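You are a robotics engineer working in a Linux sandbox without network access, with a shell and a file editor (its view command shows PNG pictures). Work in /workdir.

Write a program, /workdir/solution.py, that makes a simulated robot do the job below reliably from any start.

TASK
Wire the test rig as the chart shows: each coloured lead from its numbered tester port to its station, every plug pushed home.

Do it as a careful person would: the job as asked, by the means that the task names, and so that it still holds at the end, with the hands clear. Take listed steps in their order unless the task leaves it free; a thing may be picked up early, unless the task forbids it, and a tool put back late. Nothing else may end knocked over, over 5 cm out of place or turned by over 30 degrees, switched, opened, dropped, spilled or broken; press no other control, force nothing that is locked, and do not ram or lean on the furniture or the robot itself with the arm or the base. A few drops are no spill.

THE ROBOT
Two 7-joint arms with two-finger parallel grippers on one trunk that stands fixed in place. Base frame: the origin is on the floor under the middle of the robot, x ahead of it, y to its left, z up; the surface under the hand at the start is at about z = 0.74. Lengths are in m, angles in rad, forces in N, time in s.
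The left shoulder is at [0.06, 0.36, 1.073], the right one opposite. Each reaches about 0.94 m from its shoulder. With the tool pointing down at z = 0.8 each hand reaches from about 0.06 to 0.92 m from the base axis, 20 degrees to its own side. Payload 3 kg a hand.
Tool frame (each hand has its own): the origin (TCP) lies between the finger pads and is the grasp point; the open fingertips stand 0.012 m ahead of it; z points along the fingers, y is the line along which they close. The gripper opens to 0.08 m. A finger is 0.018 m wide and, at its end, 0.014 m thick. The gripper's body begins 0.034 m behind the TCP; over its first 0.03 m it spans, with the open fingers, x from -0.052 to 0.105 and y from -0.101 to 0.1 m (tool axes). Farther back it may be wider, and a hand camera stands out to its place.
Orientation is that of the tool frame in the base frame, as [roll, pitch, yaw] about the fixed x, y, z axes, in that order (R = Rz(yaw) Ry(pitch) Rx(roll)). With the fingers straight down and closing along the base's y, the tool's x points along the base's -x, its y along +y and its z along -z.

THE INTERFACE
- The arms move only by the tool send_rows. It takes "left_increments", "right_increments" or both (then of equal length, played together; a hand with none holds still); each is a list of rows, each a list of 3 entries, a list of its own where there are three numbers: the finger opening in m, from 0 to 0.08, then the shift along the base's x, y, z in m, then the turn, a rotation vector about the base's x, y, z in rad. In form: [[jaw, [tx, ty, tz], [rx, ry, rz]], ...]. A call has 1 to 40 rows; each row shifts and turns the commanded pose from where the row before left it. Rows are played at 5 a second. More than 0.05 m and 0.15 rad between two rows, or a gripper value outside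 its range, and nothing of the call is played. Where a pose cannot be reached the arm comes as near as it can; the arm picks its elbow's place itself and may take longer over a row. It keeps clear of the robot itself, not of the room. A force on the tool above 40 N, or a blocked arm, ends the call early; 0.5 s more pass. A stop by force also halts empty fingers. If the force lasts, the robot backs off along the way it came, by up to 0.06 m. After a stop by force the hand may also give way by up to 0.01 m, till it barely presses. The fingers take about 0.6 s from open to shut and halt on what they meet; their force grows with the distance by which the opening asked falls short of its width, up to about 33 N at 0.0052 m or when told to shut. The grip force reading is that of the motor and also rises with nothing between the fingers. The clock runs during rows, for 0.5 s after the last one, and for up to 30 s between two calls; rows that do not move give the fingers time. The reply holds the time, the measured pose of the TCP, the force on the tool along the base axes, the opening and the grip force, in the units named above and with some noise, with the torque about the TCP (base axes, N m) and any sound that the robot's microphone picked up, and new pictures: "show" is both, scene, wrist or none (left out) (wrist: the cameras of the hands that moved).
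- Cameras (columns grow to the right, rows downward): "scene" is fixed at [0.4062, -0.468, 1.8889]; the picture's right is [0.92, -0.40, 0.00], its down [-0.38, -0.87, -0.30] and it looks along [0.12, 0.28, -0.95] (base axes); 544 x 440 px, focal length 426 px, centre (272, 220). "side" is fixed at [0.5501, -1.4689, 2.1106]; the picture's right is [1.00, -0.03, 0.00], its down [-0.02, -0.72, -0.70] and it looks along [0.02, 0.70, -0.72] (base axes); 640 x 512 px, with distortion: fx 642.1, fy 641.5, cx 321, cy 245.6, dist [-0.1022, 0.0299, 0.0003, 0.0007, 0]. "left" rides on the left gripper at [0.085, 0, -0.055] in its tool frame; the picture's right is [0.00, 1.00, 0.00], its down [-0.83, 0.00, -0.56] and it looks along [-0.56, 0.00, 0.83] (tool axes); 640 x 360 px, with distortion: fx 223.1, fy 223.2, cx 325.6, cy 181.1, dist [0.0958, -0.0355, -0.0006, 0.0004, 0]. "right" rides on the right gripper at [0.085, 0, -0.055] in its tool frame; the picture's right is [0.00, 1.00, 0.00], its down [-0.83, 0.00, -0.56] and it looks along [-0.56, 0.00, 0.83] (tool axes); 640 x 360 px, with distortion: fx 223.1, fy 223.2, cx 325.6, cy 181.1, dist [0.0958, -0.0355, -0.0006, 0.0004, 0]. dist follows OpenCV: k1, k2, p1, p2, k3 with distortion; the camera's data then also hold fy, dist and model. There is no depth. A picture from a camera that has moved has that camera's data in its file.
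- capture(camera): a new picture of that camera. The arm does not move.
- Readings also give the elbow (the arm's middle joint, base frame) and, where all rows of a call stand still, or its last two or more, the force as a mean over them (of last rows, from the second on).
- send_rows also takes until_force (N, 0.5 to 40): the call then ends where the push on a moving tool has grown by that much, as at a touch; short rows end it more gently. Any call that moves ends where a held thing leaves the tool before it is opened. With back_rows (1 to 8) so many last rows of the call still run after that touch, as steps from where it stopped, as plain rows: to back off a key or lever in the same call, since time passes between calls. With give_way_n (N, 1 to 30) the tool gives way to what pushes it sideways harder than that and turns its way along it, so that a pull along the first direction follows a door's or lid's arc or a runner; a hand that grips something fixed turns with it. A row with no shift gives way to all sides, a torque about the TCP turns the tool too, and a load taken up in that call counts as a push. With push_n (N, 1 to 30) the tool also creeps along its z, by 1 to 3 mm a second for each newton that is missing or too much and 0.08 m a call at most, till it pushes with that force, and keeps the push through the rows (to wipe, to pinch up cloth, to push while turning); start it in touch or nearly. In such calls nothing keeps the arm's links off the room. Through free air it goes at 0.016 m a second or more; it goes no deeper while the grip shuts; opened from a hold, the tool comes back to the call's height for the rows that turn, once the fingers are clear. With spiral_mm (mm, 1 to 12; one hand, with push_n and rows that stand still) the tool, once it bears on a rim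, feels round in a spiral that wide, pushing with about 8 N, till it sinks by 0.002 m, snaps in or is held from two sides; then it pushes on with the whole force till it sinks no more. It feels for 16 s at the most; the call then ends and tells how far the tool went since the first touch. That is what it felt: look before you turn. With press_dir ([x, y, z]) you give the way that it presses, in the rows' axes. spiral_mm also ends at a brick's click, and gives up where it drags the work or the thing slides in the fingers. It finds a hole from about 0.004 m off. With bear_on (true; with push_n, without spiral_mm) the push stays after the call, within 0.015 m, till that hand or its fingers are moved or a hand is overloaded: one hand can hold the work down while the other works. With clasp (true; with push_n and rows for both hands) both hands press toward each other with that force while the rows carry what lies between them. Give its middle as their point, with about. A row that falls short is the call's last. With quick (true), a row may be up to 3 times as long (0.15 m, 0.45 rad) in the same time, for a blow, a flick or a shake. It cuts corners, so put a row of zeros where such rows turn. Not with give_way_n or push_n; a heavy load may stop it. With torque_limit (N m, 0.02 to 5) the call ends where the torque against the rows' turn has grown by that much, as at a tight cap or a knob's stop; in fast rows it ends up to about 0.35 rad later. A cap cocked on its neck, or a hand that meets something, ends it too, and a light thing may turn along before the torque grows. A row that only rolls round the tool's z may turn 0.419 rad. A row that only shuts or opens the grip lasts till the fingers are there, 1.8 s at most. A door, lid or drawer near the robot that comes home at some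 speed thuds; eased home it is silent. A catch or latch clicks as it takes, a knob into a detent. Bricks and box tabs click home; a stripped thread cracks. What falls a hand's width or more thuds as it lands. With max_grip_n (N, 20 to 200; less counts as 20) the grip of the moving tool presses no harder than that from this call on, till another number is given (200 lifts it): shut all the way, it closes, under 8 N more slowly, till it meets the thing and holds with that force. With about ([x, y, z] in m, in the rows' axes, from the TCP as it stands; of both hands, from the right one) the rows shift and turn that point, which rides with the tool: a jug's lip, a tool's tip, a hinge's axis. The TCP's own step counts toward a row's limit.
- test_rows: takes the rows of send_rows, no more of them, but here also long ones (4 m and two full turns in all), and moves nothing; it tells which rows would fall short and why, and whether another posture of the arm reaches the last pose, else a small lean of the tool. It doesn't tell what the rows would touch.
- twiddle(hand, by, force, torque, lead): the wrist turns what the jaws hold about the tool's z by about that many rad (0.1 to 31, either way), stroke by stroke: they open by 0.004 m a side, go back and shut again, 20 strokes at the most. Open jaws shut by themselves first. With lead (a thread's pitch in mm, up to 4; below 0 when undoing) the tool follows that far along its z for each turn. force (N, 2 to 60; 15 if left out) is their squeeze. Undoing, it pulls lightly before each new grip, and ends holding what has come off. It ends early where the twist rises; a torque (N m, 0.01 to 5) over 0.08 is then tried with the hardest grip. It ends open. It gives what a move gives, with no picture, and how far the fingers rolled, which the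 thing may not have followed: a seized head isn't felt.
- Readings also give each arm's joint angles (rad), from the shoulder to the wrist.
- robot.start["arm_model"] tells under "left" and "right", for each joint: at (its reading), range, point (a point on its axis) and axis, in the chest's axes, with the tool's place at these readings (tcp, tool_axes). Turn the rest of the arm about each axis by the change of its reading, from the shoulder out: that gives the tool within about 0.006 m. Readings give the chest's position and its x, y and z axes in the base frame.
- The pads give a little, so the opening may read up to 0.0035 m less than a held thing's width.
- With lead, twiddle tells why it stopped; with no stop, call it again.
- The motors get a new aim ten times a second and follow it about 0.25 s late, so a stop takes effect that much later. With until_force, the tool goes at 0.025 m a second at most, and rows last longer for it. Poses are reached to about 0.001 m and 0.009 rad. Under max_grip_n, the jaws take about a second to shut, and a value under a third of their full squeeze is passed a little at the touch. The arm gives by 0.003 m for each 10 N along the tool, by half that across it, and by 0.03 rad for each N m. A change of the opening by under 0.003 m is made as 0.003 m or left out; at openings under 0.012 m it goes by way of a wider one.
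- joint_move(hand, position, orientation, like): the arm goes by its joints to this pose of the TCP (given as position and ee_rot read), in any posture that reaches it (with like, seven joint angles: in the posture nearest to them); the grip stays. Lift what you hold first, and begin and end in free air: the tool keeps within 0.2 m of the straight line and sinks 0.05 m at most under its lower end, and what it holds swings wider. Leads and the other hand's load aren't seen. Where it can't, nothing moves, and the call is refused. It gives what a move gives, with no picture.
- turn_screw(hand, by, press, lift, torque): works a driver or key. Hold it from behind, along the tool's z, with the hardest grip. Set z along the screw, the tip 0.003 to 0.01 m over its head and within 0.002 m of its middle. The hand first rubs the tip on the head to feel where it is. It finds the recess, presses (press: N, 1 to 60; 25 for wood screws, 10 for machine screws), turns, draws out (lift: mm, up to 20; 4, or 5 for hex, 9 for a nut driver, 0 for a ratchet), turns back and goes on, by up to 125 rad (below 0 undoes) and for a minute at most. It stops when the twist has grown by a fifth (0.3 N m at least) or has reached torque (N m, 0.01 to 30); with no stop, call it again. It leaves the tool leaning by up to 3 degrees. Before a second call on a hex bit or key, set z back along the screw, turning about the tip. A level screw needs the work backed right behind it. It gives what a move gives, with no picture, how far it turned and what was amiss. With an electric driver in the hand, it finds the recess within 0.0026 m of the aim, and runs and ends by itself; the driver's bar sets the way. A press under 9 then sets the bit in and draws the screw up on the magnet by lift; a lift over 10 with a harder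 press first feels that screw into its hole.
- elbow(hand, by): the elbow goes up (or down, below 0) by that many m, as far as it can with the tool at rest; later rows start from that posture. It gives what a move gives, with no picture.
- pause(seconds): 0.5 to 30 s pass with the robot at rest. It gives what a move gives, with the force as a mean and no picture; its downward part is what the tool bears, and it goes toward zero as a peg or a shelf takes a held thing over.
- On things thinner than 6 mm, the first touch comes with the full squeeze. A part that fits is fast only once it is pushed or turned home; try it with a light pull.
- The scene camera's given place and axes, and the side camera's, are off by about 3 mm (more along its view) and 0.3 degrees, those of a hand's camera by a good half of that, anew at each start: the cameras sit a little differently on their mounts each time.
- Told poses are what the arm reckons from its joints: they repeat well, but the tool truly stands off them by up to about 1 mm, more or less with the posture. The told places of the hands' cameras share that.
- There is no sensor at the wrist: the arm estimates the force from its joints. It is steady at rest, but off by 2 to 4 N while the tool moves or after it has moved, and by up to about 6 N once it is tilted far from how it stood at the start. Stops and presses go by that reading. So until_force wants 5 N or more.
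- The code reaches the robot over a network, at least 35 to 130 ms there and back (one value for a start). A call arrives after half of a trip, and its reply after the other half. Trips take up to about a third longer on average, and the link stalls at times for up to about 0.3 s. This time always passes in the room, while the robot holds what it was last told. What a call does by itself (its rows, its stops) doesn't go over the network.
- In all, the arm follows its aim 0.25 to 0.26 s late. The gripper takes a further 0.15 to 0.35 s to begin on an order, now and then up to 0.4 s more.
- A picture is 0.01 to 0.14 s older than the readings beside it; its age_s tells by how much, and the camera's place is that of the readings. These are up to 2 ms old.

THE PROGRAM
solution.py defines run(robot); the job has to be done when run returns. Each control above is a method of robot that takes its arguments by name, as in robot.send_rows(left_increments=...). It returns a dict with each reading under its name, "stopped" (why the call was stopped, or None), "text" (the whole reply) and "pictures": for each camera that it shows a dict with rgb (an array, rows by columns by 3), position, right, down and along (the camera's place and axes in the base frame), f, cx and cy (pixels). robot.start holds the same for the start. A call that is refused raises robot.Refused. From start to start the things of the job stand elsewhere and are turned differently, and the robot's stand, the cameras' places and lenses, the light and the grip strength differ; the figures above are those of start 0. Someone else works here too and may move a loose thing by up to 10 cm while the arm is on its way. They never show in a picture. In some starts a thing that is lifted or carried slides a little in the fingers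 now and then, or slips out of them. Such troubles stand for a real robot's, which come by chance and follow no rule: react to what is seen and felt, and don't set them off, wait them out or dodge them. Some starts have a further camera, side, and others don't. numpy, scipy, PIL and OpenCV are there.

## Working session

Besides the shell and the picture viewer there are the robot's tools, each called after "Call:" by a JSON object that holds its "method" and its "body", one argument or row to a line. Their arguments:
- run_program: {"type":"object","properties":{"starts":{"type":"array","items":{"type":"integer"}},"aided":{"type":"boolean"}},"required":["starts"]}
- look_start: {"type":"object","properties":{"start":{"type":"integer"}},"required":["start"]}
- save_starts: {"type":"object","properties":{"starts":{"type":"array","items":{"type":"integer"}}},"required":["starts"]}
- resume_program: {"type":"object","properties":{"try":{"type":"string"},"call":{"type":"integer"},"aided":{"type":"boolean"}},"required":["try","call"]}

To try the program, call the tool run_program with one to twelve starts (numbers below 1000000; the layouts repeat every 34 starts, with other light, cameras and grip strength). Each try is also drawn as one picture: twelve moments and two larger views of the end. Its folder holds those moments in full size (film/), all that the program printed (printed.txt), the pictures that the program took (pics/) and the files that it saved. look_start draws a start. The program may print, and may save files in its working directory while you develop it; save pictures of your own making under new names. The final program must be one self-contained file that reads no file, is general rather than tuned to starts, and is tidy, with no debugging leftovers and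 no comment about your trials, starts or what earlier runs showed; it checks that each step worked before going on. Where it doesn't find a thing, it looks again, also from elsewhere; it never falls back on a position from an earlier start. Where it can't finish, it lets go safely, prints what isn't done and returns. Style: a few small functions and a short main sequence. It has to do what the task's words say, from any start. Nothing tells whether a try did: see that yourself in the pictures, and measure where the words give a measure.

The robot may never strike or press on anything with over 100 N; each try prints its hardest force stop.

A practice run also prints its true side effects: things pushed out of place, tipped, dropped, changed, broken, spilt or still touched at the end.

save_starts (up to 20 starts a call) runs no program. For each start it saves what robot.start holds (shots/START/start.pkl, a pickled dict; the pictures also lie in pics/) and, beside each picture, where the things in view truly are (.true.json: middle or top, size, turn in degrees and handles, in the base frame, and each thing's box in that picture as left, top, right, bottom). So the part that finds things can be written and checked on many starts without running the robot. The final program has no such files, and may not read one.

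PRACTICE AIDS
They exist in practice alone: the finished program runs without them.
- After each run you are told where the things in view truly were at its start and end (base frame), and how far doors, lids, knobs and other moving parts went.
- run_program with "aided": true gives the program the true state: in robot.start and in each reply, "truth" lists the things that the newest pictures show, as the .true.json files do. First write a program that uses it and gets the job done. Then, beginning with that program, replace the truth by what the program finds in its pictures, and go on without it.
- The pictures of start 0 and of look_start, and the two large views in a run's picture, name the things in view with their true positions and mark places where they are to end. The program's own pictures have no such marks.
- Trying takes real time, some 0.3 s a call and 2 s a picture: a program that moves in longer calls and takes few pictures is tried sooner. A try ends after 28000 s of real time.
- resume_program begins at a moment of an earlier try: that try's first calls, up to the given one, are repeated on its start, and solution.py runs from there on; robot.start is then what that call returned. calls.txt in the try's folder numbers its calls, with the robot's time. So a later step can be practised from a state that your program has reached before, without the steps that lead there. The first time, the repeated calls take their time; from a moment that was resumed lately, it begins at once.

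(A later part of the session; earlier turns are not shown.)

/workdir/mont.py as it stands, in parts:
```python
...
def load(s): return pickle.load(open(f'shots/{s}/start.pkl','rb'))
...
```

View /workdir/v/scene0.png

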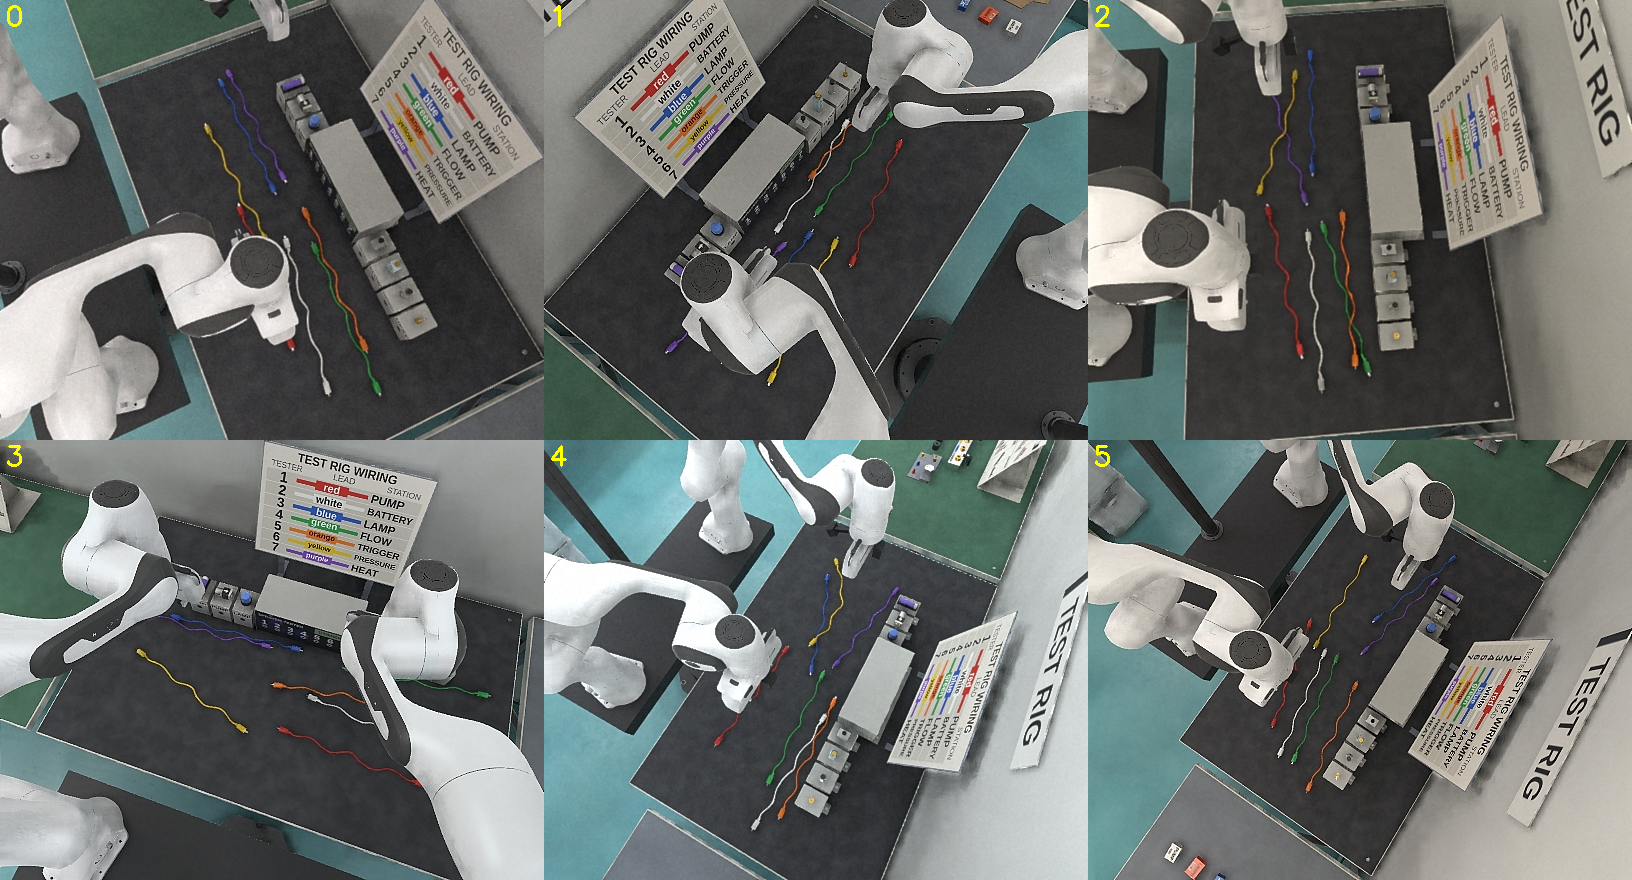

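View /workdir/v/scene1.png

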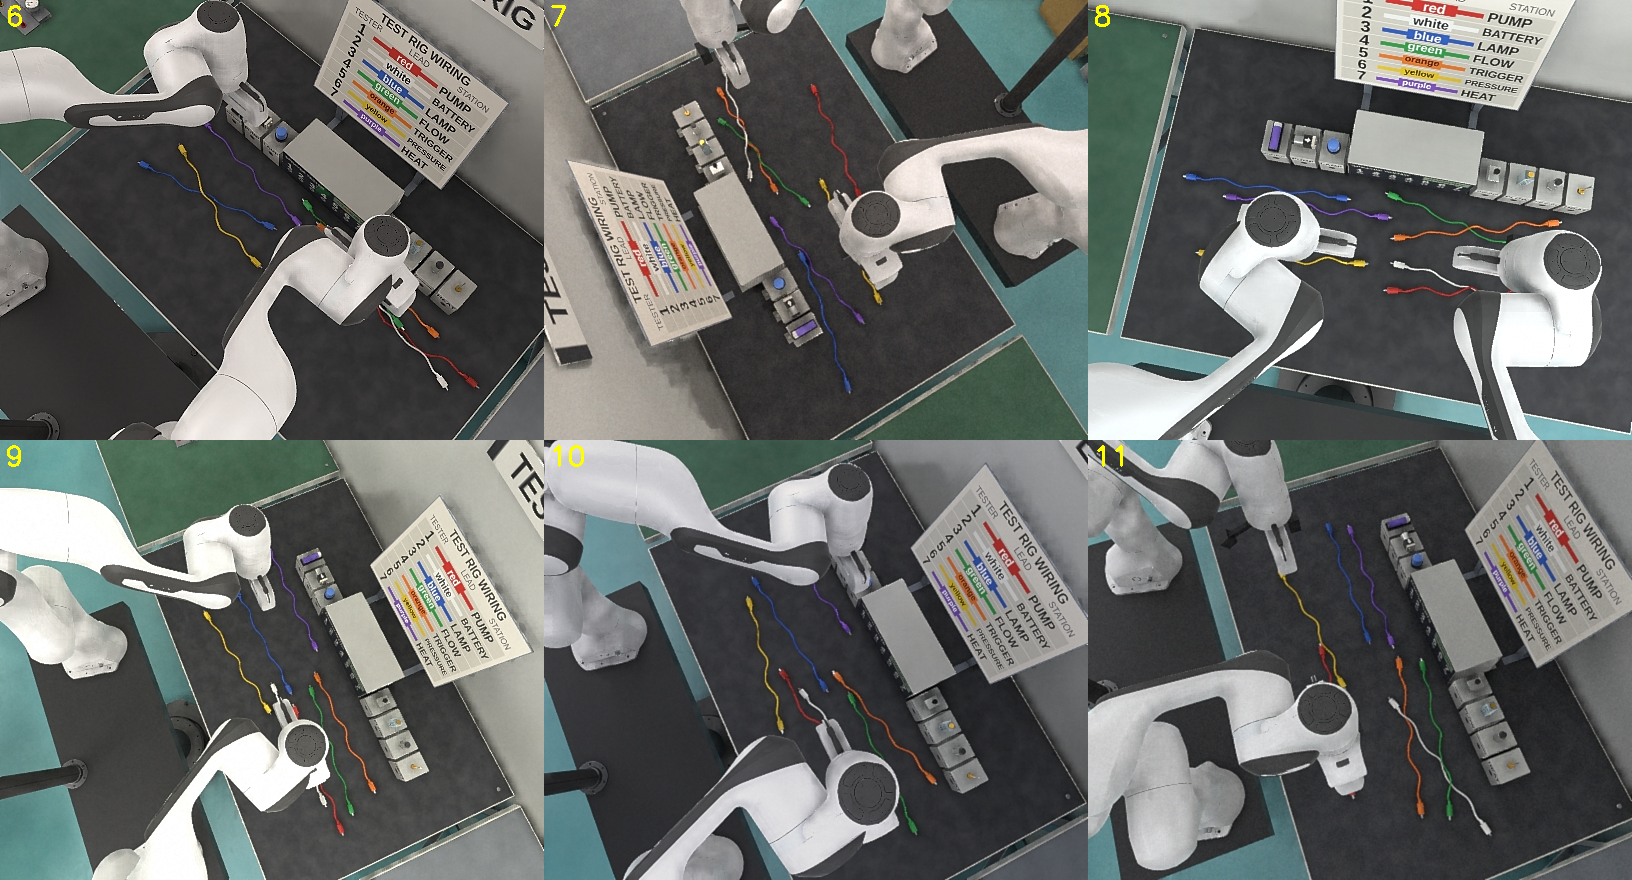

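View /workdir/v/scene2.png

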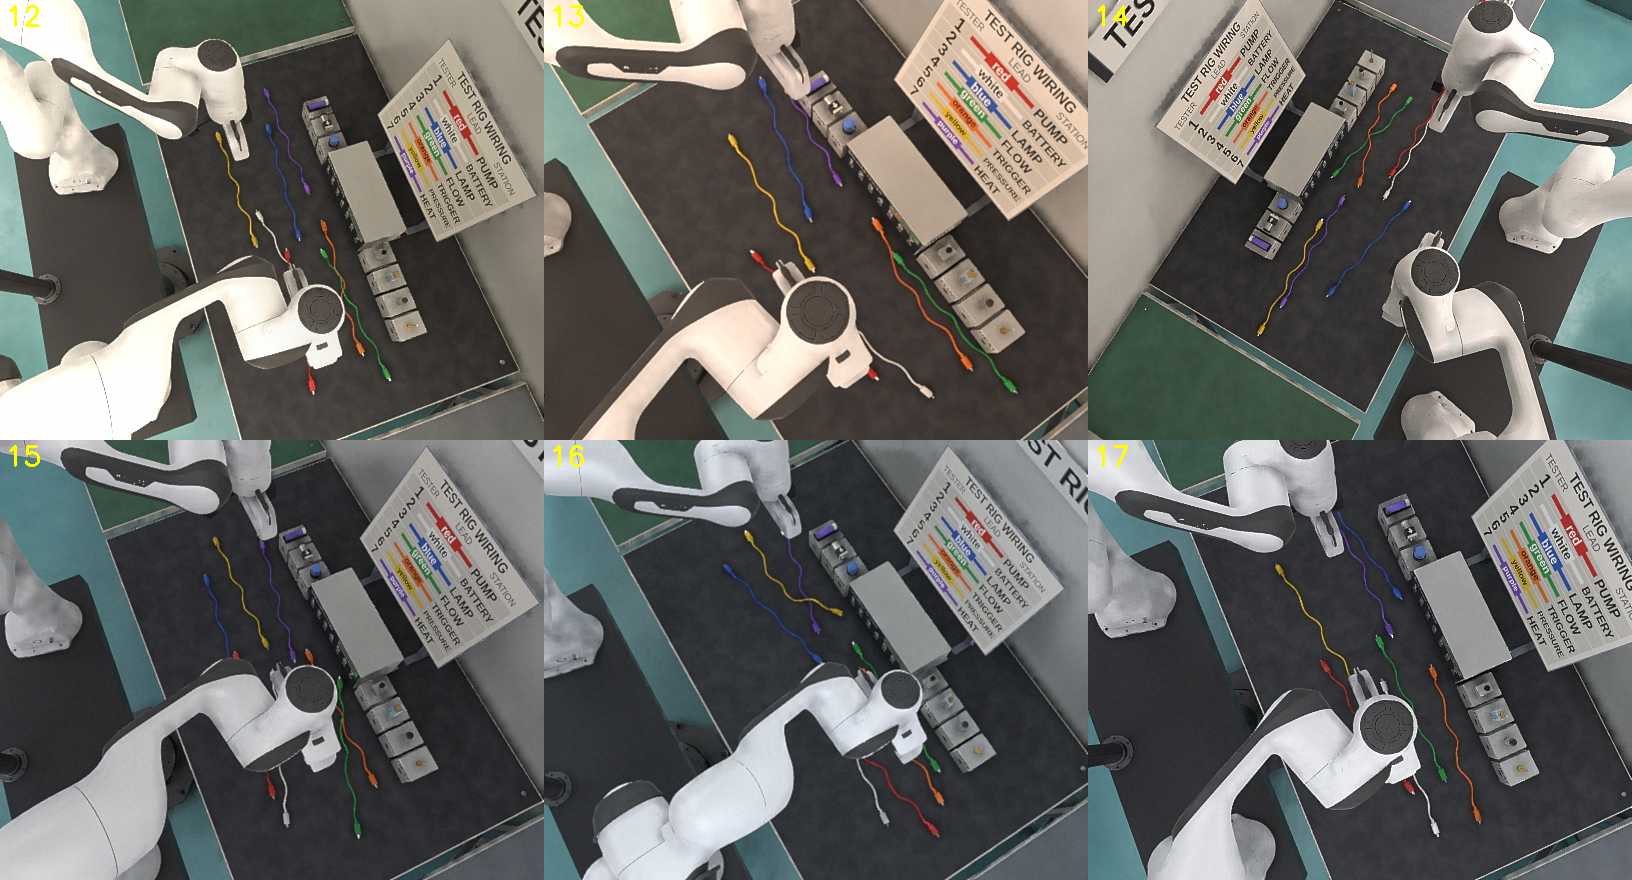

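View /workdir/v/scene3.png

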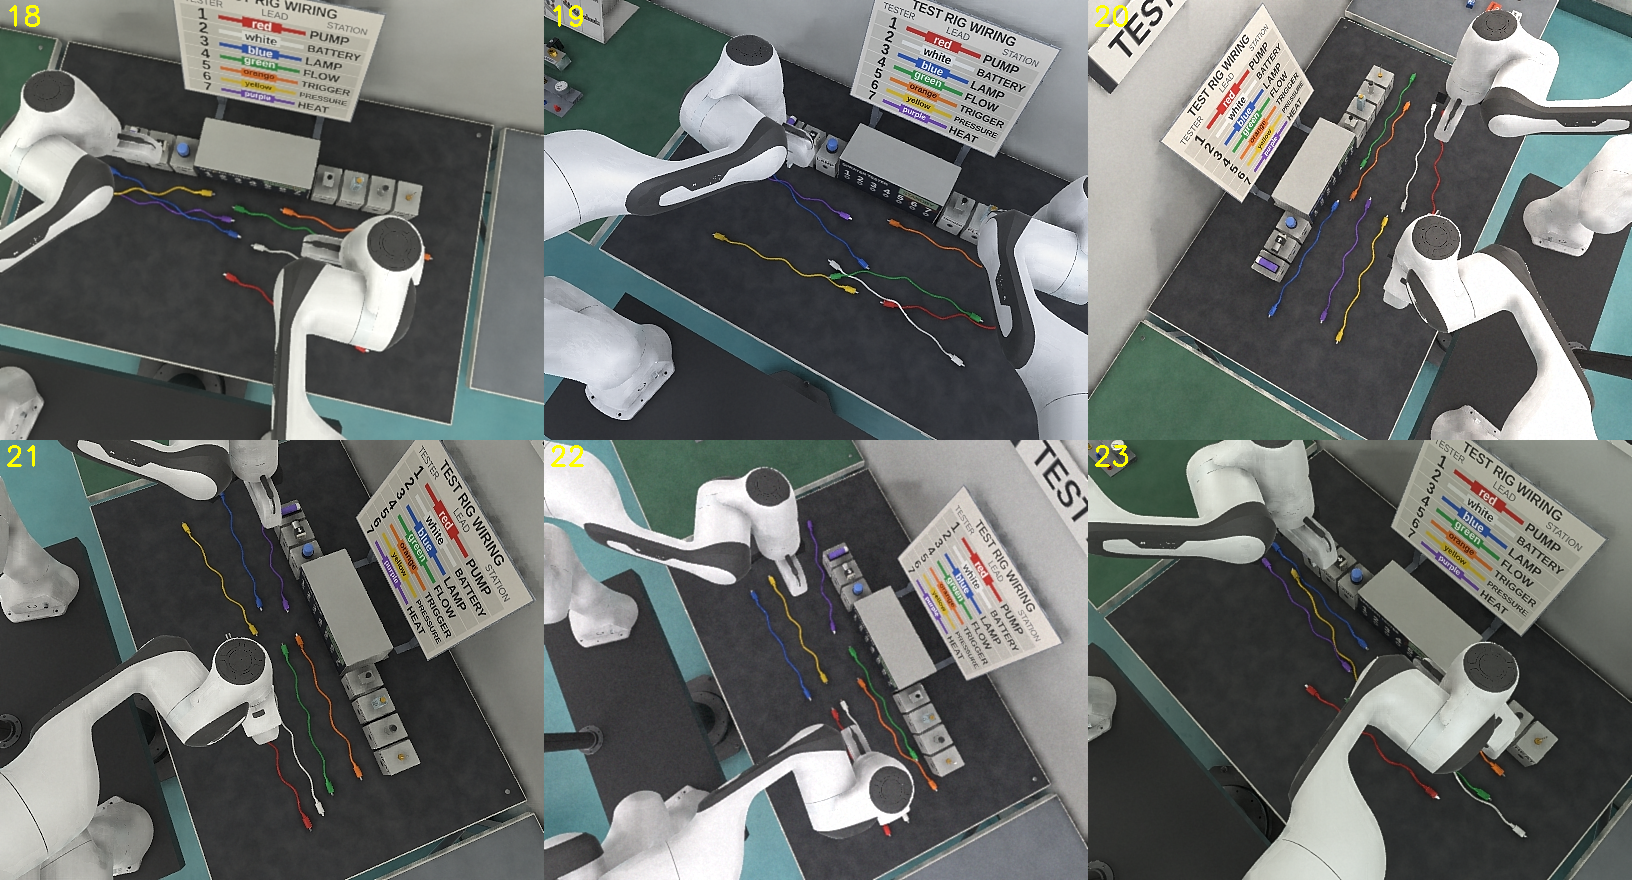

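```bash
cd /workdir; python3 - <<'E'
import json,glob,collections
names=collections.Counter()
for s in range(24):
    th={}
    for f in glob.glob(f'shots/{s}/pics/*.true.json'):
        for t in json.load(open(f))['things']:
            th[(t['name'],tuple(t['centre']))]=t
            names[t['name']]+=1
    if s<6:
        print(s)
        for k,t in sorted(th.items()):
            if 'lead' not in k[0]: print('  ',k,t.get('yaw'),t.get('size'))
print(names)
E
```

```text
0
   ('blue plug', (0.586, 0.332, 0.747)) 8.0 [0.014, 0.014, 0.046]
   ('blue plug', (0.591, -0.052, 0.747)) 169.0 [0.014, 0.014, 0.046]
   ('green plug', (0.613, -0.645, 0.747)) 170.0 [0.014, 0.014, 0.046]
   ('green plug', (0.626, -0.262, 0.747)) 2.0 [0.014, 0.014, 0.046]
   ('orange plug', (0.63, -0.542, 0.747)) 170.0 [0.014, 0.014, 0.046]
   ('orange plug', (0.646, -0.159, 0.747)) 1.0 [0.014, 0.014, 0.046]
   ('red plug', (0.46, -0.461, 0.747)) 171.0 [0.014, 0.014, 0.046]
   ('red plug', (0.481, -0.078, 0.747)) 3.0 [0.014, 0.014, 0.046]
   ('white plug', (0.499, -0.596, 0.747)) 162.0 [0.014, 0.014, 0.046]
   ('white plug', (0.56, -0.217, 0.747)) -5.0 [0.014, 0.014, 0.046]
1
   ('blue plug', (0.608, 0.341, 0.747)) 9.0 [0.014, 0.014, 0.046]
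   ('blue plug', (0.624, -0.042, 0.747)) 170.0 [0.014, 0.014, 0.046]
   ('green plug', (0.645, -0.119, 0.747)) 4.0 [0.014, 0.014, 0.046]
   ('green plug', (0.646, -0.502, 0.747)) 172.0 [0.014, 0.014, 0.046]
   ('orange plug', (0.724, -0.196, 0.747)) 3.0 [0.014, 0.014, 0.046]
   ('orange plug', (0.741, -0.58, 0.747)) 177.0 [0.014, 0.014, 0.046]
   ('red plug', (0.484, -0.055, 0.747)) 19.0 [0.014, 0.014, 0.046]
   ('red plug', (0.57, -0.428, 0.747)) -173.0 [0.014, 0.014, 0.046]
   ('white plug', (0.706, -0.012, 0.747)) 15.0 [0.014, 0.014, 0.046]
   ('white plug', (0.74, -0.394, 0.747)) 174.0 [0.014, 0.014, 0.046]
2
   ('blue plug', (0.625, 0.041, 0.747)) 166.0 [0.014, 0.014, 0.046]
   ('blue plug', (0.637, 0.424, 0.747)) 5.0 [0.014, 0.014, 0.046]
   ('green plug', (0.648, -0.139, 0.747)) 7.0 [0.014, 0.014, 0.046]
   ('green plug', (0.737, -0.512, 0.747)) -159.0 [0.014, 0.014, 0.046]
   ('orange plug', (0.702, -0.11, 0.747)) -180.0 [0.014, 0.014, 0.046]
   ('orange plug', (0.707, -0.492, 0.747)) -3.0 [0.014, 0.014, 0.046]
   ('red plug', (0.496, -0.078, 0.747)) 17.0 [0.014, 0.014, 0.046]
   ('red plug', (0.569, -0.455, 0.747)) -175.0 [0.014, 0.014, 0.046]
   ('white plug', (0.604, -0.159, 0.747)) 6.0 [0.014, 0.014, 0.046]
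   ('white plug', (0.619, -0.543, 0.747)) 174.0 [0.014, 0.014, 0.046]
3
   ('blue plug', (0.682, 0.406, 0.747)) 8.0 [0.014, 0.014, 0.046]
   ('blue plug', (0.696, 0.023, 0.747)) 175.0 [0.014, 0.014, 0.046]
   ('green plug', (0.683, -0.146, 0.747)) 11.0 [0.014, 0.014, 0.046]
   ('green plug', (0.728, -0.527, 0.747)) 178.0 [0.014, 0.014, 0.046]
   ('orange plug', (0.569, 0.036, 0.747)) 13.0 [0.014, 0.014, 0.046]
   ('orange plug', (0.63, -0.343, 0.747)) -178.0 [0.014, 0.014, 0.046]
   ('red plug', (0.426, -0.403, 0.747)) 171.0 [0.014, 0.014, 0.046]
   ('red plug', (0.448, -0.02, 0.747)) 2.0 [0.014, 0.014, 0.046]
   ('white plug', (0.515, -0.45, 0.747)) 164.0 [0.014, 0.014, 0.046]
   ('white plug', (0.564, -0.069, 0.747)) -3.0 [0.014, 0.014, 0.046]
4
   ('blue plug', (0.488, 0.354, 0.747)) -158.0 [0.014, 0.014, 0.046]
   ('blue plug', (0.61, -0.009, 0.747)) -158.0 [0.014, 0.014, 0.046]
   ('green plug', (0.655, -0.014, 0.747)) 6.0 [0.014, 0.014, 0.046]
   ('green plug', (0.667, -0.397, 0.747)) 173.0 [0.014, 0.014, 0.046]
   ('orange plug', (0.733, -0.081, 0.747)) 6.0 [0.014, 0.014, 0.046]
   ('orange plug', (0.748, -0.464, 0.747)) 175.0 [0.014, 0.014, 0.046]
   ('red plug', (0.457, -0.371, 0.747)) 169.0 [0.014, 0.014, 0.046]
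   ('red plug', (0.493, 0.011, 0.747)) 0.0 [0.014, 0.014, 0.046]
   ('white plug', (0.694, -0.529, 0.747)) 167.0 [0.014, 0.014, 0.046]
   ('white plug', (0.727, -0.146, 0.747)) -1.0 [0.014, 0.014, 0.046]
5
   ('blue plug', (0.577, 0.049, 0.747)) 150.0 [0.014, 0.014, 0.046]
   ('blue plug', (0.694, 0.414, 0.747)) -11.0 [0.014, 0.014, 0.046]
   ('green plug', (0.533, -0.161, 0.747)) 15.0 [0.014, 0.014, 0.046]
   ('green plug', (0.606, -0.538, 0.747)) -177.0 [0.014, 0.014, 0.046]
   ('orange plug', (0.647, -0.209, 0.747)) 12.0 [0.014, 0.014, 0.046]
   ('orange plug', (0.704, -0.588, 0.747)) -179.0 [0.014, 0.014, 0.046]
   ('red plug', (0.375, -0.106, 0.747)) 21.0 [0.014, 0.014, 0.046]
   ('red plug', (0.475, -0.476, 0.747)) -171.0 [0.014, 0.014, 0.046]
   ('white plug', (0.484, -0.168, 0.747)) 15.0 [0.014, 0.014, 0.046]
   ('white plug', (0.554, -0.545, 0.747)) -178.0 [0.014, 0.014, 0.046]
Counter({'red plug': 192, 'white plug': 192, 'blue plug': 192, 'green plug': 192, 'orange plug': 192, 'red lead': 96, 'white lead': 96, 'blue lead': 96, 'green lead': 96, 'orange lead': 96, 'yellow lead': 96})
```

```bash
cd /workdir; cat > lib0.py <<'E'
import numpy as np, pickle
from scipy.spatial.transform import Rotation as Rot
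DOWN=np.array([[-1.,0,0],[0,1,0],[0,0,-1]])
def tool(yaw=0.,lean=0.):
    return Rot.from_euler('z',yaw).as_matrix()@Rot.from_euler('y',-lean).as_matrix()@DOWN
class B:
    def __init__(s,robot):
        s.r=robot; s.last=robot.start; s.jaw={'left':.08,'right':.08}; s.log=[]
    def pose(s,h):
        return np.array(s.last[h+'_position']),Rot.from_euler('xyz',s.last[h+'_ee_rot']).as_matrix()
    def go(s,h,p=None,R=None,jaw=None,step=.04,show='none',tag='',**kw):
        p0,R0=s.pose(h)
        p=p0 if p is None else np.array(p,float); R=R0 if R is None else R
        if jaw is not None: s.jaw[h]=jaw
        rv=Rot.from_matrix(R@R0.T).as_rotvec()
        n=max(1,int(np.ceil(max(np.linalg.norm(p-p0)/step,np.linalg.norm(rv)/.13))))
        rows=[[s.jaw[h],((p-p0)/n).tolist(),(rv/n).tolist()]]*n
        s.last=s.r.send_rows(**{h+'_increments':rows},show=show,**kw)
        p1,R1=s.pose(h)
        print(tag,h,'t',s.last['time_s'],'err',np.round((p1-p)*1e3,1),np.round(Rot.from_matrix(R1@R.T).as_rotvec(),3),'F',s.last[h+'_wrist_force'],'w',s.last[h+'_gripper_width'],s.last[h+'_gripper_force'],s.last['stopped'])
        return s.last
    def cap(s,c):
        r=s.r.capture(camera=c); s.log.append((c,r['pictures'][c],{k:v for k,v in r.items() if k!='pictures'})); return r
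    def save(s):
        pickle.dump(s.log,open('log.pkl','wb'))
E
cat lib0.py > solution.py; cat >> solution.py <<'E'
def run(robot):
    b=B(robot)
    print(b.go('left',[.45,.45,1.1],tool())['text'])
    for y in (-.42,-.3,-.18,-.06):
        b.go('right',[.6,y,.86],tool(0,.5)); r=b.cap('right')
    print(r['text'],r.keys())
    b.go('right',[.67,-.1,.82],tool(0,.3)); b.cap('right')
    b.go('right',[.67,-.36,.82],tool(0,.3)); b.cap('right')
    b.go('right',[.6,-.26,.80],tool(0,0)); b.cap('right')
    b.go('right',[.47,-.46,.79],tool(0,0)); b.cap('right')
    b.go('right',[.47,-.46,.79],tool(-1.57,0)); b.cap('right')
    b.go('right',[.4,-.45,1.05],tool(0,0)); b.cap('right')
    for y in (.2,.1,0):
        b.go('left',[.6,y,.86],tool(0,.5)); b.cap('left')
    b.go('left',[.67,.1,.82],tool(0,.3)); b.cap('left')
    b.go('left',[.45,.45,1.1],tool())
    b.cap('scene'); b.cap('side')
    b.save()
E
```

```text
(no output)
```

Call:
{"method": "run_program", "body": {
  "starts": [0],
  "aided": true
}}

```text
start 0: the program ran to its end; ended at 36 s after 32 calls; force stops 0; side effects: none; picture: runs/003_start0/film.png
truly, at the start (base frame, m): red lead middle [0.471, -0.27, 0.743]; red plug middle [0.481, -0.078, 0.747], turned 3.0 degrees; red plug middle [0.46, -0.461, 0.747], turned 171.0 degrees; white lead middle [0.53, -0.406, 0.743]; white plug middle [0.56, -0.217, 0.747], turned -5.0 degrees; white plug middle [0.499, -0.596, 0.747], turned 162.0 degrees; blue lead middle [0.589, 0.14, 0.743]; blue plug middle [0.586, 0.332, 0.747], turned 8.0 degrees; blue plug middle [0.591, -0.052, 0.747], turned 169.0 degrees; green lead middle [0.62, -0.454, 0.743]; green plug middle [0.626, -0.262, 0.747], turned 2.0 degrees; green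 plug middle [0.613, -0.645, 0.747], turned 170.0 degrees; orange lead middle [0.639, -0.35, 0.743]; orange plug middle [0.646, -0.159, 0.747], turned 1.0 degrees; orange plug middle [0.63, -0.542, 0.747], turned 170.0 degrees; yellow lead middle [0.502, 0.008, 0.743]
truly, at the end (base frame, m): red lead middle [0.471, -0.27, 0.743]; red plug middle [0.481, -0.078, 0.747], turned 3.0 degrees; red plug middle [0.46, -0.461, 0.747], turned 171.0 degrees; white lead middle [0.53, -0.406, 0.743]; white plug middle [0.56, -0.217, 0.747], turned -5.0 degrees; white plug middle [0.499, -0.596, 0.747], turned 162.0 degrees; blue lead middle [0.589, 0.14, 0.743]; blue plug middle [0.586, 0.332, 0.747], turned 8.0 degrees; blue plug middle [0.591, -0.052, 0.747], turned 169.0 degrees; green lead middle [0.62, -0.454, 0.743]; green plug middle [0.626, -0.262, 0.747], turned 2.0 degrees; green plug middle [0.613, -0.645, 0.747], turned 170.0 degrees; orange lead middle [0.639, -0.35, 0.743]; orange plug middle [0.646, -0.159, 0.747], turned 1.0 degrees; orange plug middle [0.63, -0.542, 0.747], turned 170.0 degrees; yellow lead middle [0.502, 0.008, 0.743]
 left t 3.2 err [ 0.6 -0.8 -0.4] [0.    0.002 0.   ] F [-0.5, -0.2, -0.2] w 0.08 0.1 None
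time_s: 3.2
left_position: [0.4506, 0.4492, 1.0996]
left_ee_rot: [-3.142, -0.002, 3.142]
left_wrist_force: [-0.5, -0.2, -0.2]
left_torque: [-0.22, -0.09, 0.09]
left_gripper_width: 0.08
left_gripper_force: 0.1
left_joint angles: [-0.035, -0.48, -0.171, 2.473, -0.086, 1.145, -0.152]
left_elbow: [-0.0139, 0.371, 1.391]
right_position: [0.4328, -0.355, 1.0657]
right_ee_rot: [-3.142, -0.002, -3.141]
right_wrist_force: [1.0, 1.6, 0.6]
right_torque: [-0.16, 0.13, -0.05]
right_gripper_width: 0.08
right_gripper_force: 0.1
right_joint angles: [0.002, -0.538, 0.012, 2.615, 0.007, 1.066, 0.007]
right_elbow: [-0.0312, -0.3591, 1.3869]
left joints allow a turn about the tool's z of: [4.363, -3.316]
chest position: [-0.0001, -0.0002, 1.0729]
chest axes: [[1.0, 0.0, 0.0], [0.0, 1.0, 0.0], [0.0, 0.0, 1.0]]
 right t 5.2 err [ 0.2 -0.2  0.7] [0.    0.002 0.002] F [2.0, 0.1, 0.3] w 0.08 0.0 None
 right t 6.8 err [ 0.2 -0.4 -0.7] [-0.     0.003 -0.002] F [1.6, -0.3, 0.7] w 0.08 0.1 None
 right t 8.3 err [0.6 0.2 0.4] [-0.001 -0.005 -0.002] F [1.8, -0.7, 0.4] w 0.08 0.0 None
 right t 9.7 err [-0.7  0.2 -0.7] [-0.001 -0.001 -0.004] F [1.6, -0.8, 1.0] w 0.08 0.0 None
taken dict_keys(['stopped', 'text', 'taken', 'truth', 'pictures'])
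 right t 11.1 err [0.5 1.  1.2] [0.006 0.001 0.004] F [0.7, 0.3, 0.3] w 0.08 0.1 None
 right t 13.2 err [-0.6 -0.4 -0.7] [ 0.003 -0.002  0.005] F [2.5, 0.5, 0.5] w 0.08 0.1 None
 right t 14.8 err [-0.3 -0.8 -0.8] [-0.007  0.004 -0.006] F [3.3, -1.6, -0.8] w 0.08 0.2 None
 right t 16.8 err [0.4 0.6 0.8] [ 0.002 -0.005  0.006] F [2.0, 0.2, 1.3] w 0.08 0.0 None
 right t 20.1 err [ 0.6  0.5 -0.7] [ 0.005  0.003 -0.001] F [2.1, -0.5, 1.1] w 0.08 0.1 None
 right t 23.5 err [-0.4 -0.2  0.9] [-0.002 -0.006  0.002] F [1.1, -1.2, -1.0] w 0.08 0.0 None
 left t 26.2 err [0.1 1.2 0.8] [0.006 0.003 0.003] F [0.2, 0.7, -2.0] w 0.08 0.0 None
 left t 28.3 err [-0.8  0.5 -0.6] [ 0.001 -0.003 -0.001] F [1.3, -1.3, -1.6] w 0.08 0.0 None
 left t 29.7 err [-0.8 -0.1 -0.6] [-0.006 -0.003  0.002] F [0.7, 1.4, -2.2] w 0.08 0.0 None
 left t 31.2 err [ 0.1 -0.1  0.1] [-0.002  0.002 -0.006] F [-0.5, -0.9, 0.6] w 0.08 0.0 None
 left t 35.3 err [ 1.3 -1.3 -1.2] [-0.004 -0.003  0.007] F [1.3, -0.5, -0.5] w 0.08 0.2 None
```

```bash
cd /workdir; ls runs/003_start0 runs/003_start0/pics; cat runs/003_start0/calls.txt | head -8; cat > show.py <<'E'
import sys,pickle,numpy as np,cv2
def mont(ims,cols,out,scale=1):
    ims=[cv2.resize(i,None,fx=scale,fy=scale,interpolation=cv2.INTER_CUBIC) for i in ims]
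    h=max(i.shape[0] for i in ims); w=max(i.shape[1] for i in ims)
    rows=(len(ims)+cols-1)//cols
    M=np.zeros((rows*h,cols*w,3),np.uint8)
    for k,i in enumerate(ims):
        if i.ndim==2: i=np.dstack([i]*3)
        M[k//cols*h:k//cols*h+i.shape[0],k%cols*w:k%cols*w+i.shape[1]]=i
    cv2.imwrite(out,M[...,::-1])
E
python3 - <<'E'
from show import *
L=pickle.load(open('runs/003_start0/log.pkl','rb'))
ims=[l[1]['rgb'][::-1,::-1] for l in L]
mont([ims[i] for i in (0,2,4,5)],2,'v/a.png',1.4)
mont([ims[i] for i in (6,7,8,13)],2,'v/b.png',1.4)
E
```

```text
runs/003_start0:
calls.txt
film
film.png
log.pkl
pics
printed.txt
solution.py

runs/003_start0/pics:
000_left.json
000_left.png
000_right.json
000_right.png
000_scene.json
000_scene.png
000_side.json
000_side.png
004_right.json
004_right.png
006_right.json
006_right.png
008_right.json
008_right.png
010_right.json
010_right.png
013_right.json
013_right.png
015_right.json
015_right.png
017_right.json
017_right.png
020_right.json
020_right.png
022_right.json
022_right.png
025_right.json
025_right.png
027_left.json
027_left.png
029_left.json
029_left.png
032_left.json
032_left.png
034_left.json
034_left.png
037_scene.json
037_scene.png
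038_side.json
038_side.png
1 3.2 s send_rows
2 5.2 s send_rows
3 5.4 s capture
4 6.8 s send_rows
5 6.9 s capture
6 8.3 s send_rows
7 8.5 s capture
8 9.7 s send_rows
```

View /workdir/v/a.png

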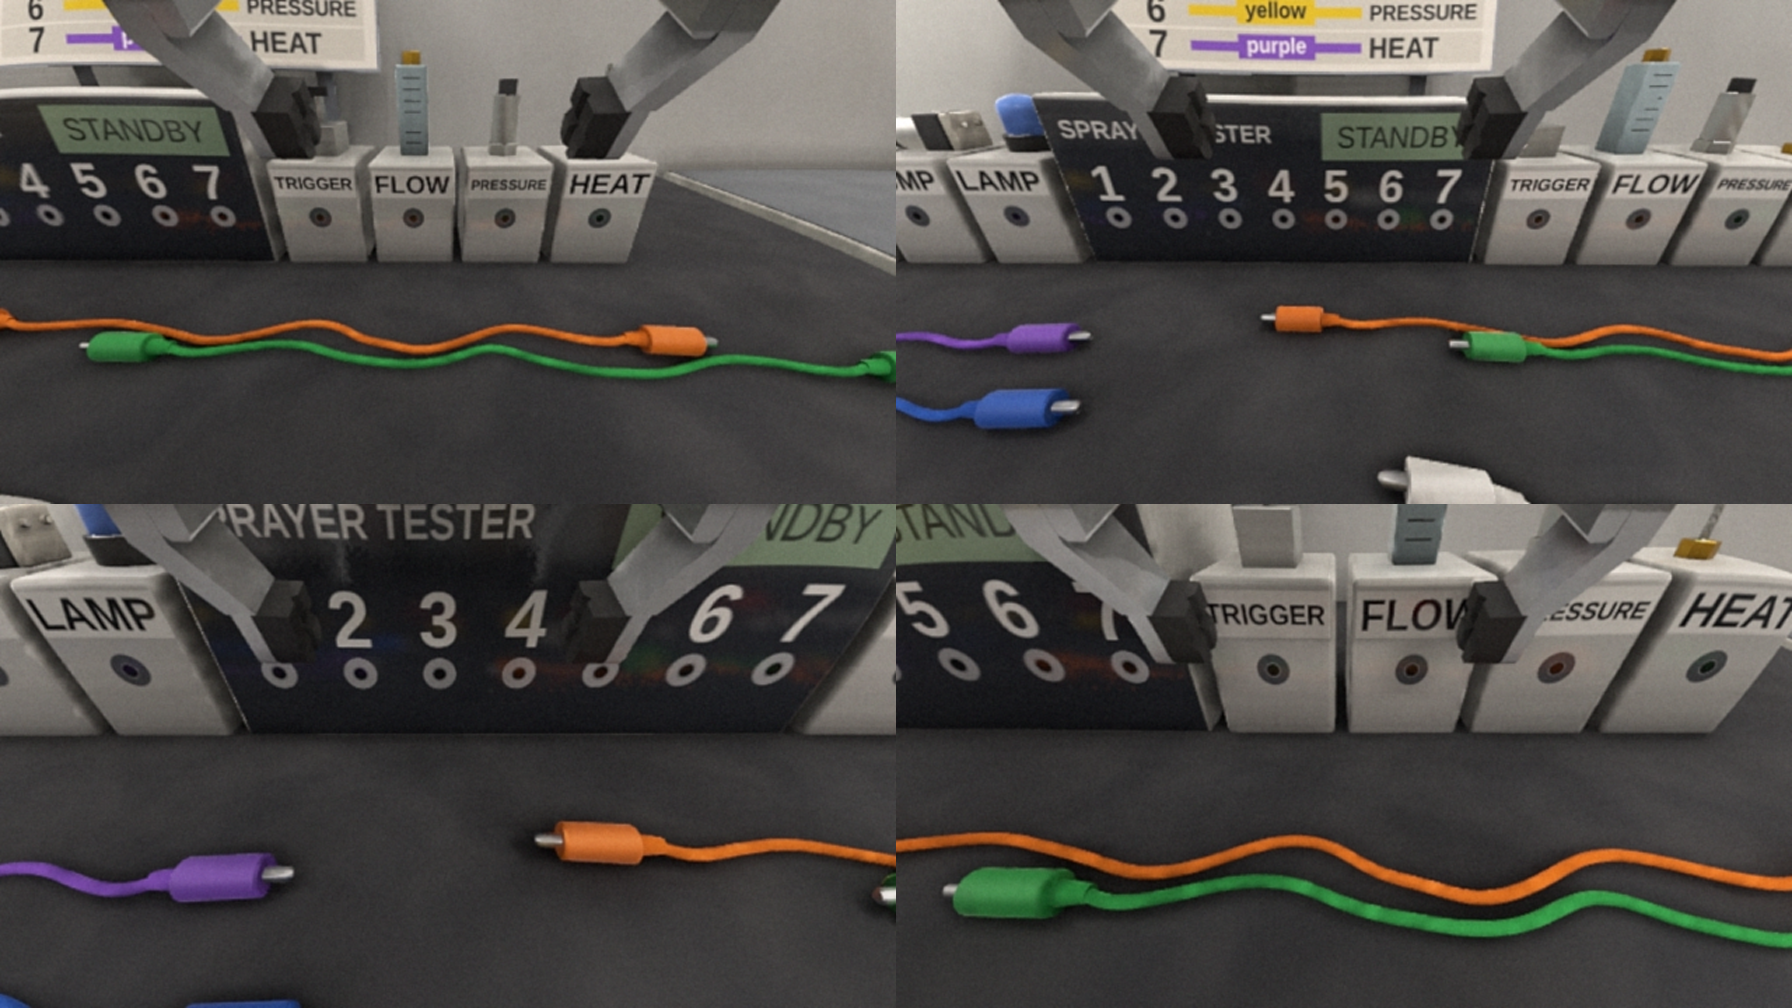

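View /workdir/v/b.png

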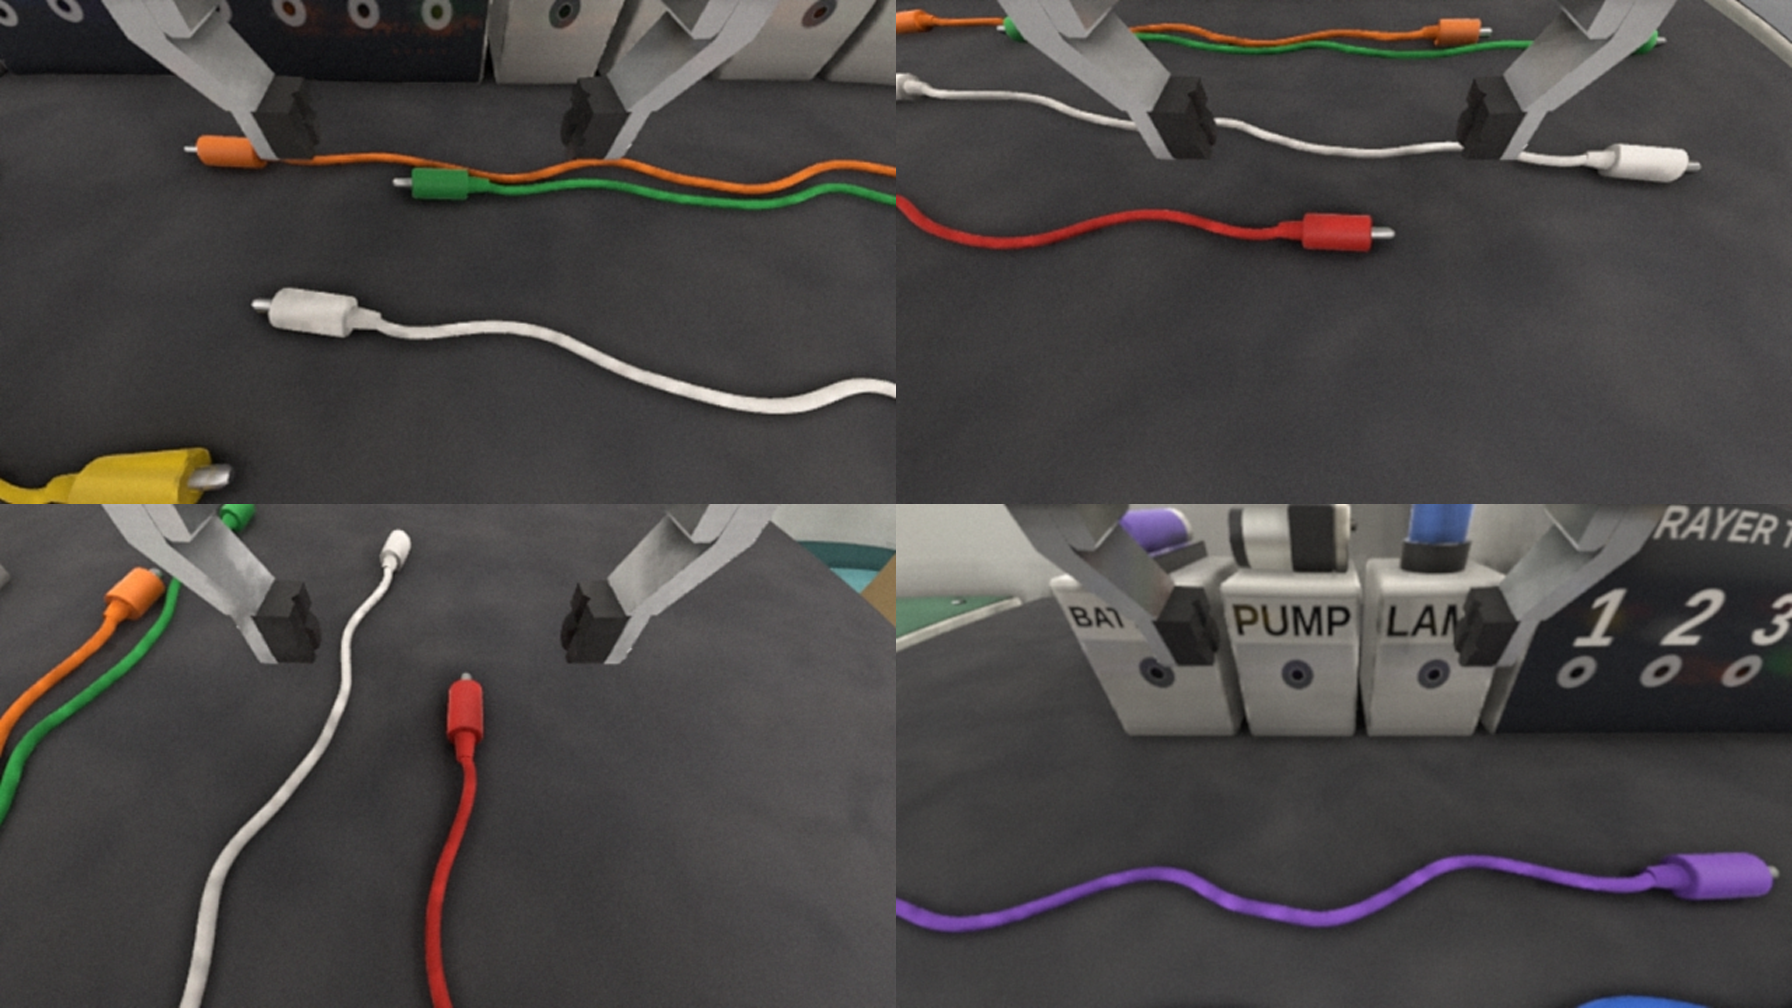

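```bash
cd /workdir; cat > geo.py <<'E'
import numpy as np, cv2
def K(c): return np.array([[c['f'],0,c['cx']],[0,c.get('fy',c['f']),c['cy']],[0,0,1.]])
def axes(c): return np.array([c['right'],c['down'],c['along']],float)
def project(c,P):
    P=np.asarray(P,float); q=(P-c['position'])@axes(c).T
    z=np.maximum(q[...,2],1e-3); x,y=q[...,0]/z,q[...,1]/z
    k1,k2,p1,p2,k3=c.get('dist',np.zeros(5))
    r2=np.minimum(x*x+y*y,2.6); s=1+r2*(k1+r2*(k2+r2*k3))
    u=x*s+2*p1*x*y+p2*(r2+2*x*x); v=y*s+p1*(r2+2*y*y)+2*p2*x*y
    return np.stack([u*c['f']+c['cx'],v*c.get('fy',c['f'])+c['cy']],-1)
def ray(c,uv):
    uv=np.asarray(uv,float)
    n=cv2.undistortPointsIter(uv.reshape(-1,1,2),K(c),np.asarray(c.get('dist',np.zeros(5)),float),None,None,(3,40,1e-9)).reshape(uv.shape)
    d=np.concatenate([n,np.ones(n.shape[:-1]+(1,))],-1)@axes(c)
    return d/np.linalg.norm(d,axis=-1,keepdims=True)
def tri(obs):
    A=np.zeros((3,3)); b=np.zeros(3)
    for c,uv in obs:
        d=ray(c,uv); M=np.eye(3)-np.outer(d,d); A+=M; b+=M@c['position']
    P=np.linalg.solve(A,b)
    return P,[np.round(project(c,P)-uv,1).tolist() for c,uv in obs]
def warp(c,o,eu,ev,nu,nv):
    u,v=np.meshgrid(np.arange(nu),np.arange(nv))
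    P=np.asarray(o)+u[...,None]*np.asarray(eu)+v[...,None]*np.asarray(ev)
    m=project(c,P).astype(np.float32)
    return cv2.remap(c['rgb'],m[...,0],m[...,1],cv2.INTER_CUBIC)
E
python3 - <<'E'
from show import *; from geo import *
L=pickle.load(open('runs/003_start0/log.pkl','rb'))
C=[l[1] for l in L]
def px(x,y): return np.array([639-((x%896+.5)/1.4-.5),359-((y%504+.5)/1.4-.5)])
def T(n,*o): 
    P,r=tri([(C[i],px(x,y)) for i,x,y in o]); print(n,np.round(P,4),r)
T('p1',(2,1119,217),(4,280,674),(13,1577,672))
T('p2',(2,1174,217),(4,360,674),(13,1659,672))
T('p3',(2,1228,217),(4,439,674),(13,1740,671))
T('p4',(2,1282,217),(4,518,673))
T('p5',(2,1335,217),(0,106,215),(5,959,664))
T('p6',(2,1388,217),(0,165,216),(5,1045,665),(4,685,670))
T('p7',(2,1441,218),(0,223,216),(5,1130,667),(4,771,668))
T('trig',(2,1538,218),(0,320,217),(5,1273,669))
T('flow',(2,1638,219),(0,412,217),(5,1411,669))
T('pres',(2,1737,219),(0,505,218),(5,1557,667))
T('lamp',(2,1016,215),(4,129,668),(13,1433,674))
T('pump',(2,917,215),(13,1297,674))
T('tester top left',(2,1032,95),(3,*(0,0))) if 0 else None
def onx(i,x,y,X):
    d=ray(C[i],px(x,y)); return np.round(C[i]['position']+d*(X-C[i]['position'][0])/d[0],4)
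for n,a in dict(topleft=(2,1034,97),topmid=(2,1300,105),top2=(2,1300,97),botleft=(2,1095,261),botright=(2,1470,262),heat=(0,598,218),sttop=(0,412,170),batt=(13,1156,673)).items(): print(n,onx(*a,.722))
im=C[8]['rgb'][::-1,::-1]
mont([im[0:130,140:260],im[0:130,380:500],im[100:230,270:390]],3,'v/a.png',5)
E
```

```text
p1 [ 0.7239 -0.019   0.7784] [[-0.2, -0.6], [0.4, 0.5], [-0.2, 0.4]]
p2 [ 0.7244 -0.0581  0.7783] [[-0.6, -0.9], [0.9, 0.1], [-0.7, 1.3]]
p3 [ 0.7247 -0.0979  0.7784] [[-0.9, -0.9], [1.5, 0.4], [-1.2, 1.1]]
p4 [ 0.721  -0.1383  0.7805] [[0.1, -0.5], [-0.2, 0.8]]
p5 [ 0.7252 -0.1782  0.7792] [[0.0, -0.4], [-0.1, 0.4], [0.3, 0.1]]
p6 [ 0.7245 -0.2192  0.7789] [[-0.3, -0.9], [0.1, 0.4], [0.3, -0.4], [0.2, 1.2]]
p7 [ 0.7246 -0.259   0.7787] [[-0.1, -0.2], [0.2, -0.0], [-0.2, -0.3], [0.1, 0.6]]
trig [ 0.7242 -0.3292  0.7788] [[0.1, 0.1], [0.1, 0.2], [-0.1, -0.5]]
flow [ 0.7237 -0.3988  0.7787] [[-0.2, 0.9], [-0.2, -0.4], [0.4, -0.8]]
pres [ 0.7244 -0.4698  0.7781] [[-0.1, 0.6], [-0.1, 0.0], [0.5, -1.0]]
lamp [0.7234 0.051  0.7798] [[-0.2, -0.4], [0.1, -1.0], [-0.2, 1.5]]
pump [0.7222 0.1195 0.7801] [[-0.0, -0.5], [-0.0, 0.7]]
topleft [0.722  0.005  0.8573]
topmid [ 0.722  -0.1558  0.8564]
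top2 [ 0.722  -0.1561  0.8608]
botleft [0.722  0.0085 0.7431]
botright [ 0.722  -0.2865  0.7422]
heat [ 0.722  -0.5377  0.7786]
sttop [ 0.722  -0.4003  0.815 ]
batt [0.722  0.1883 0.7793]
```

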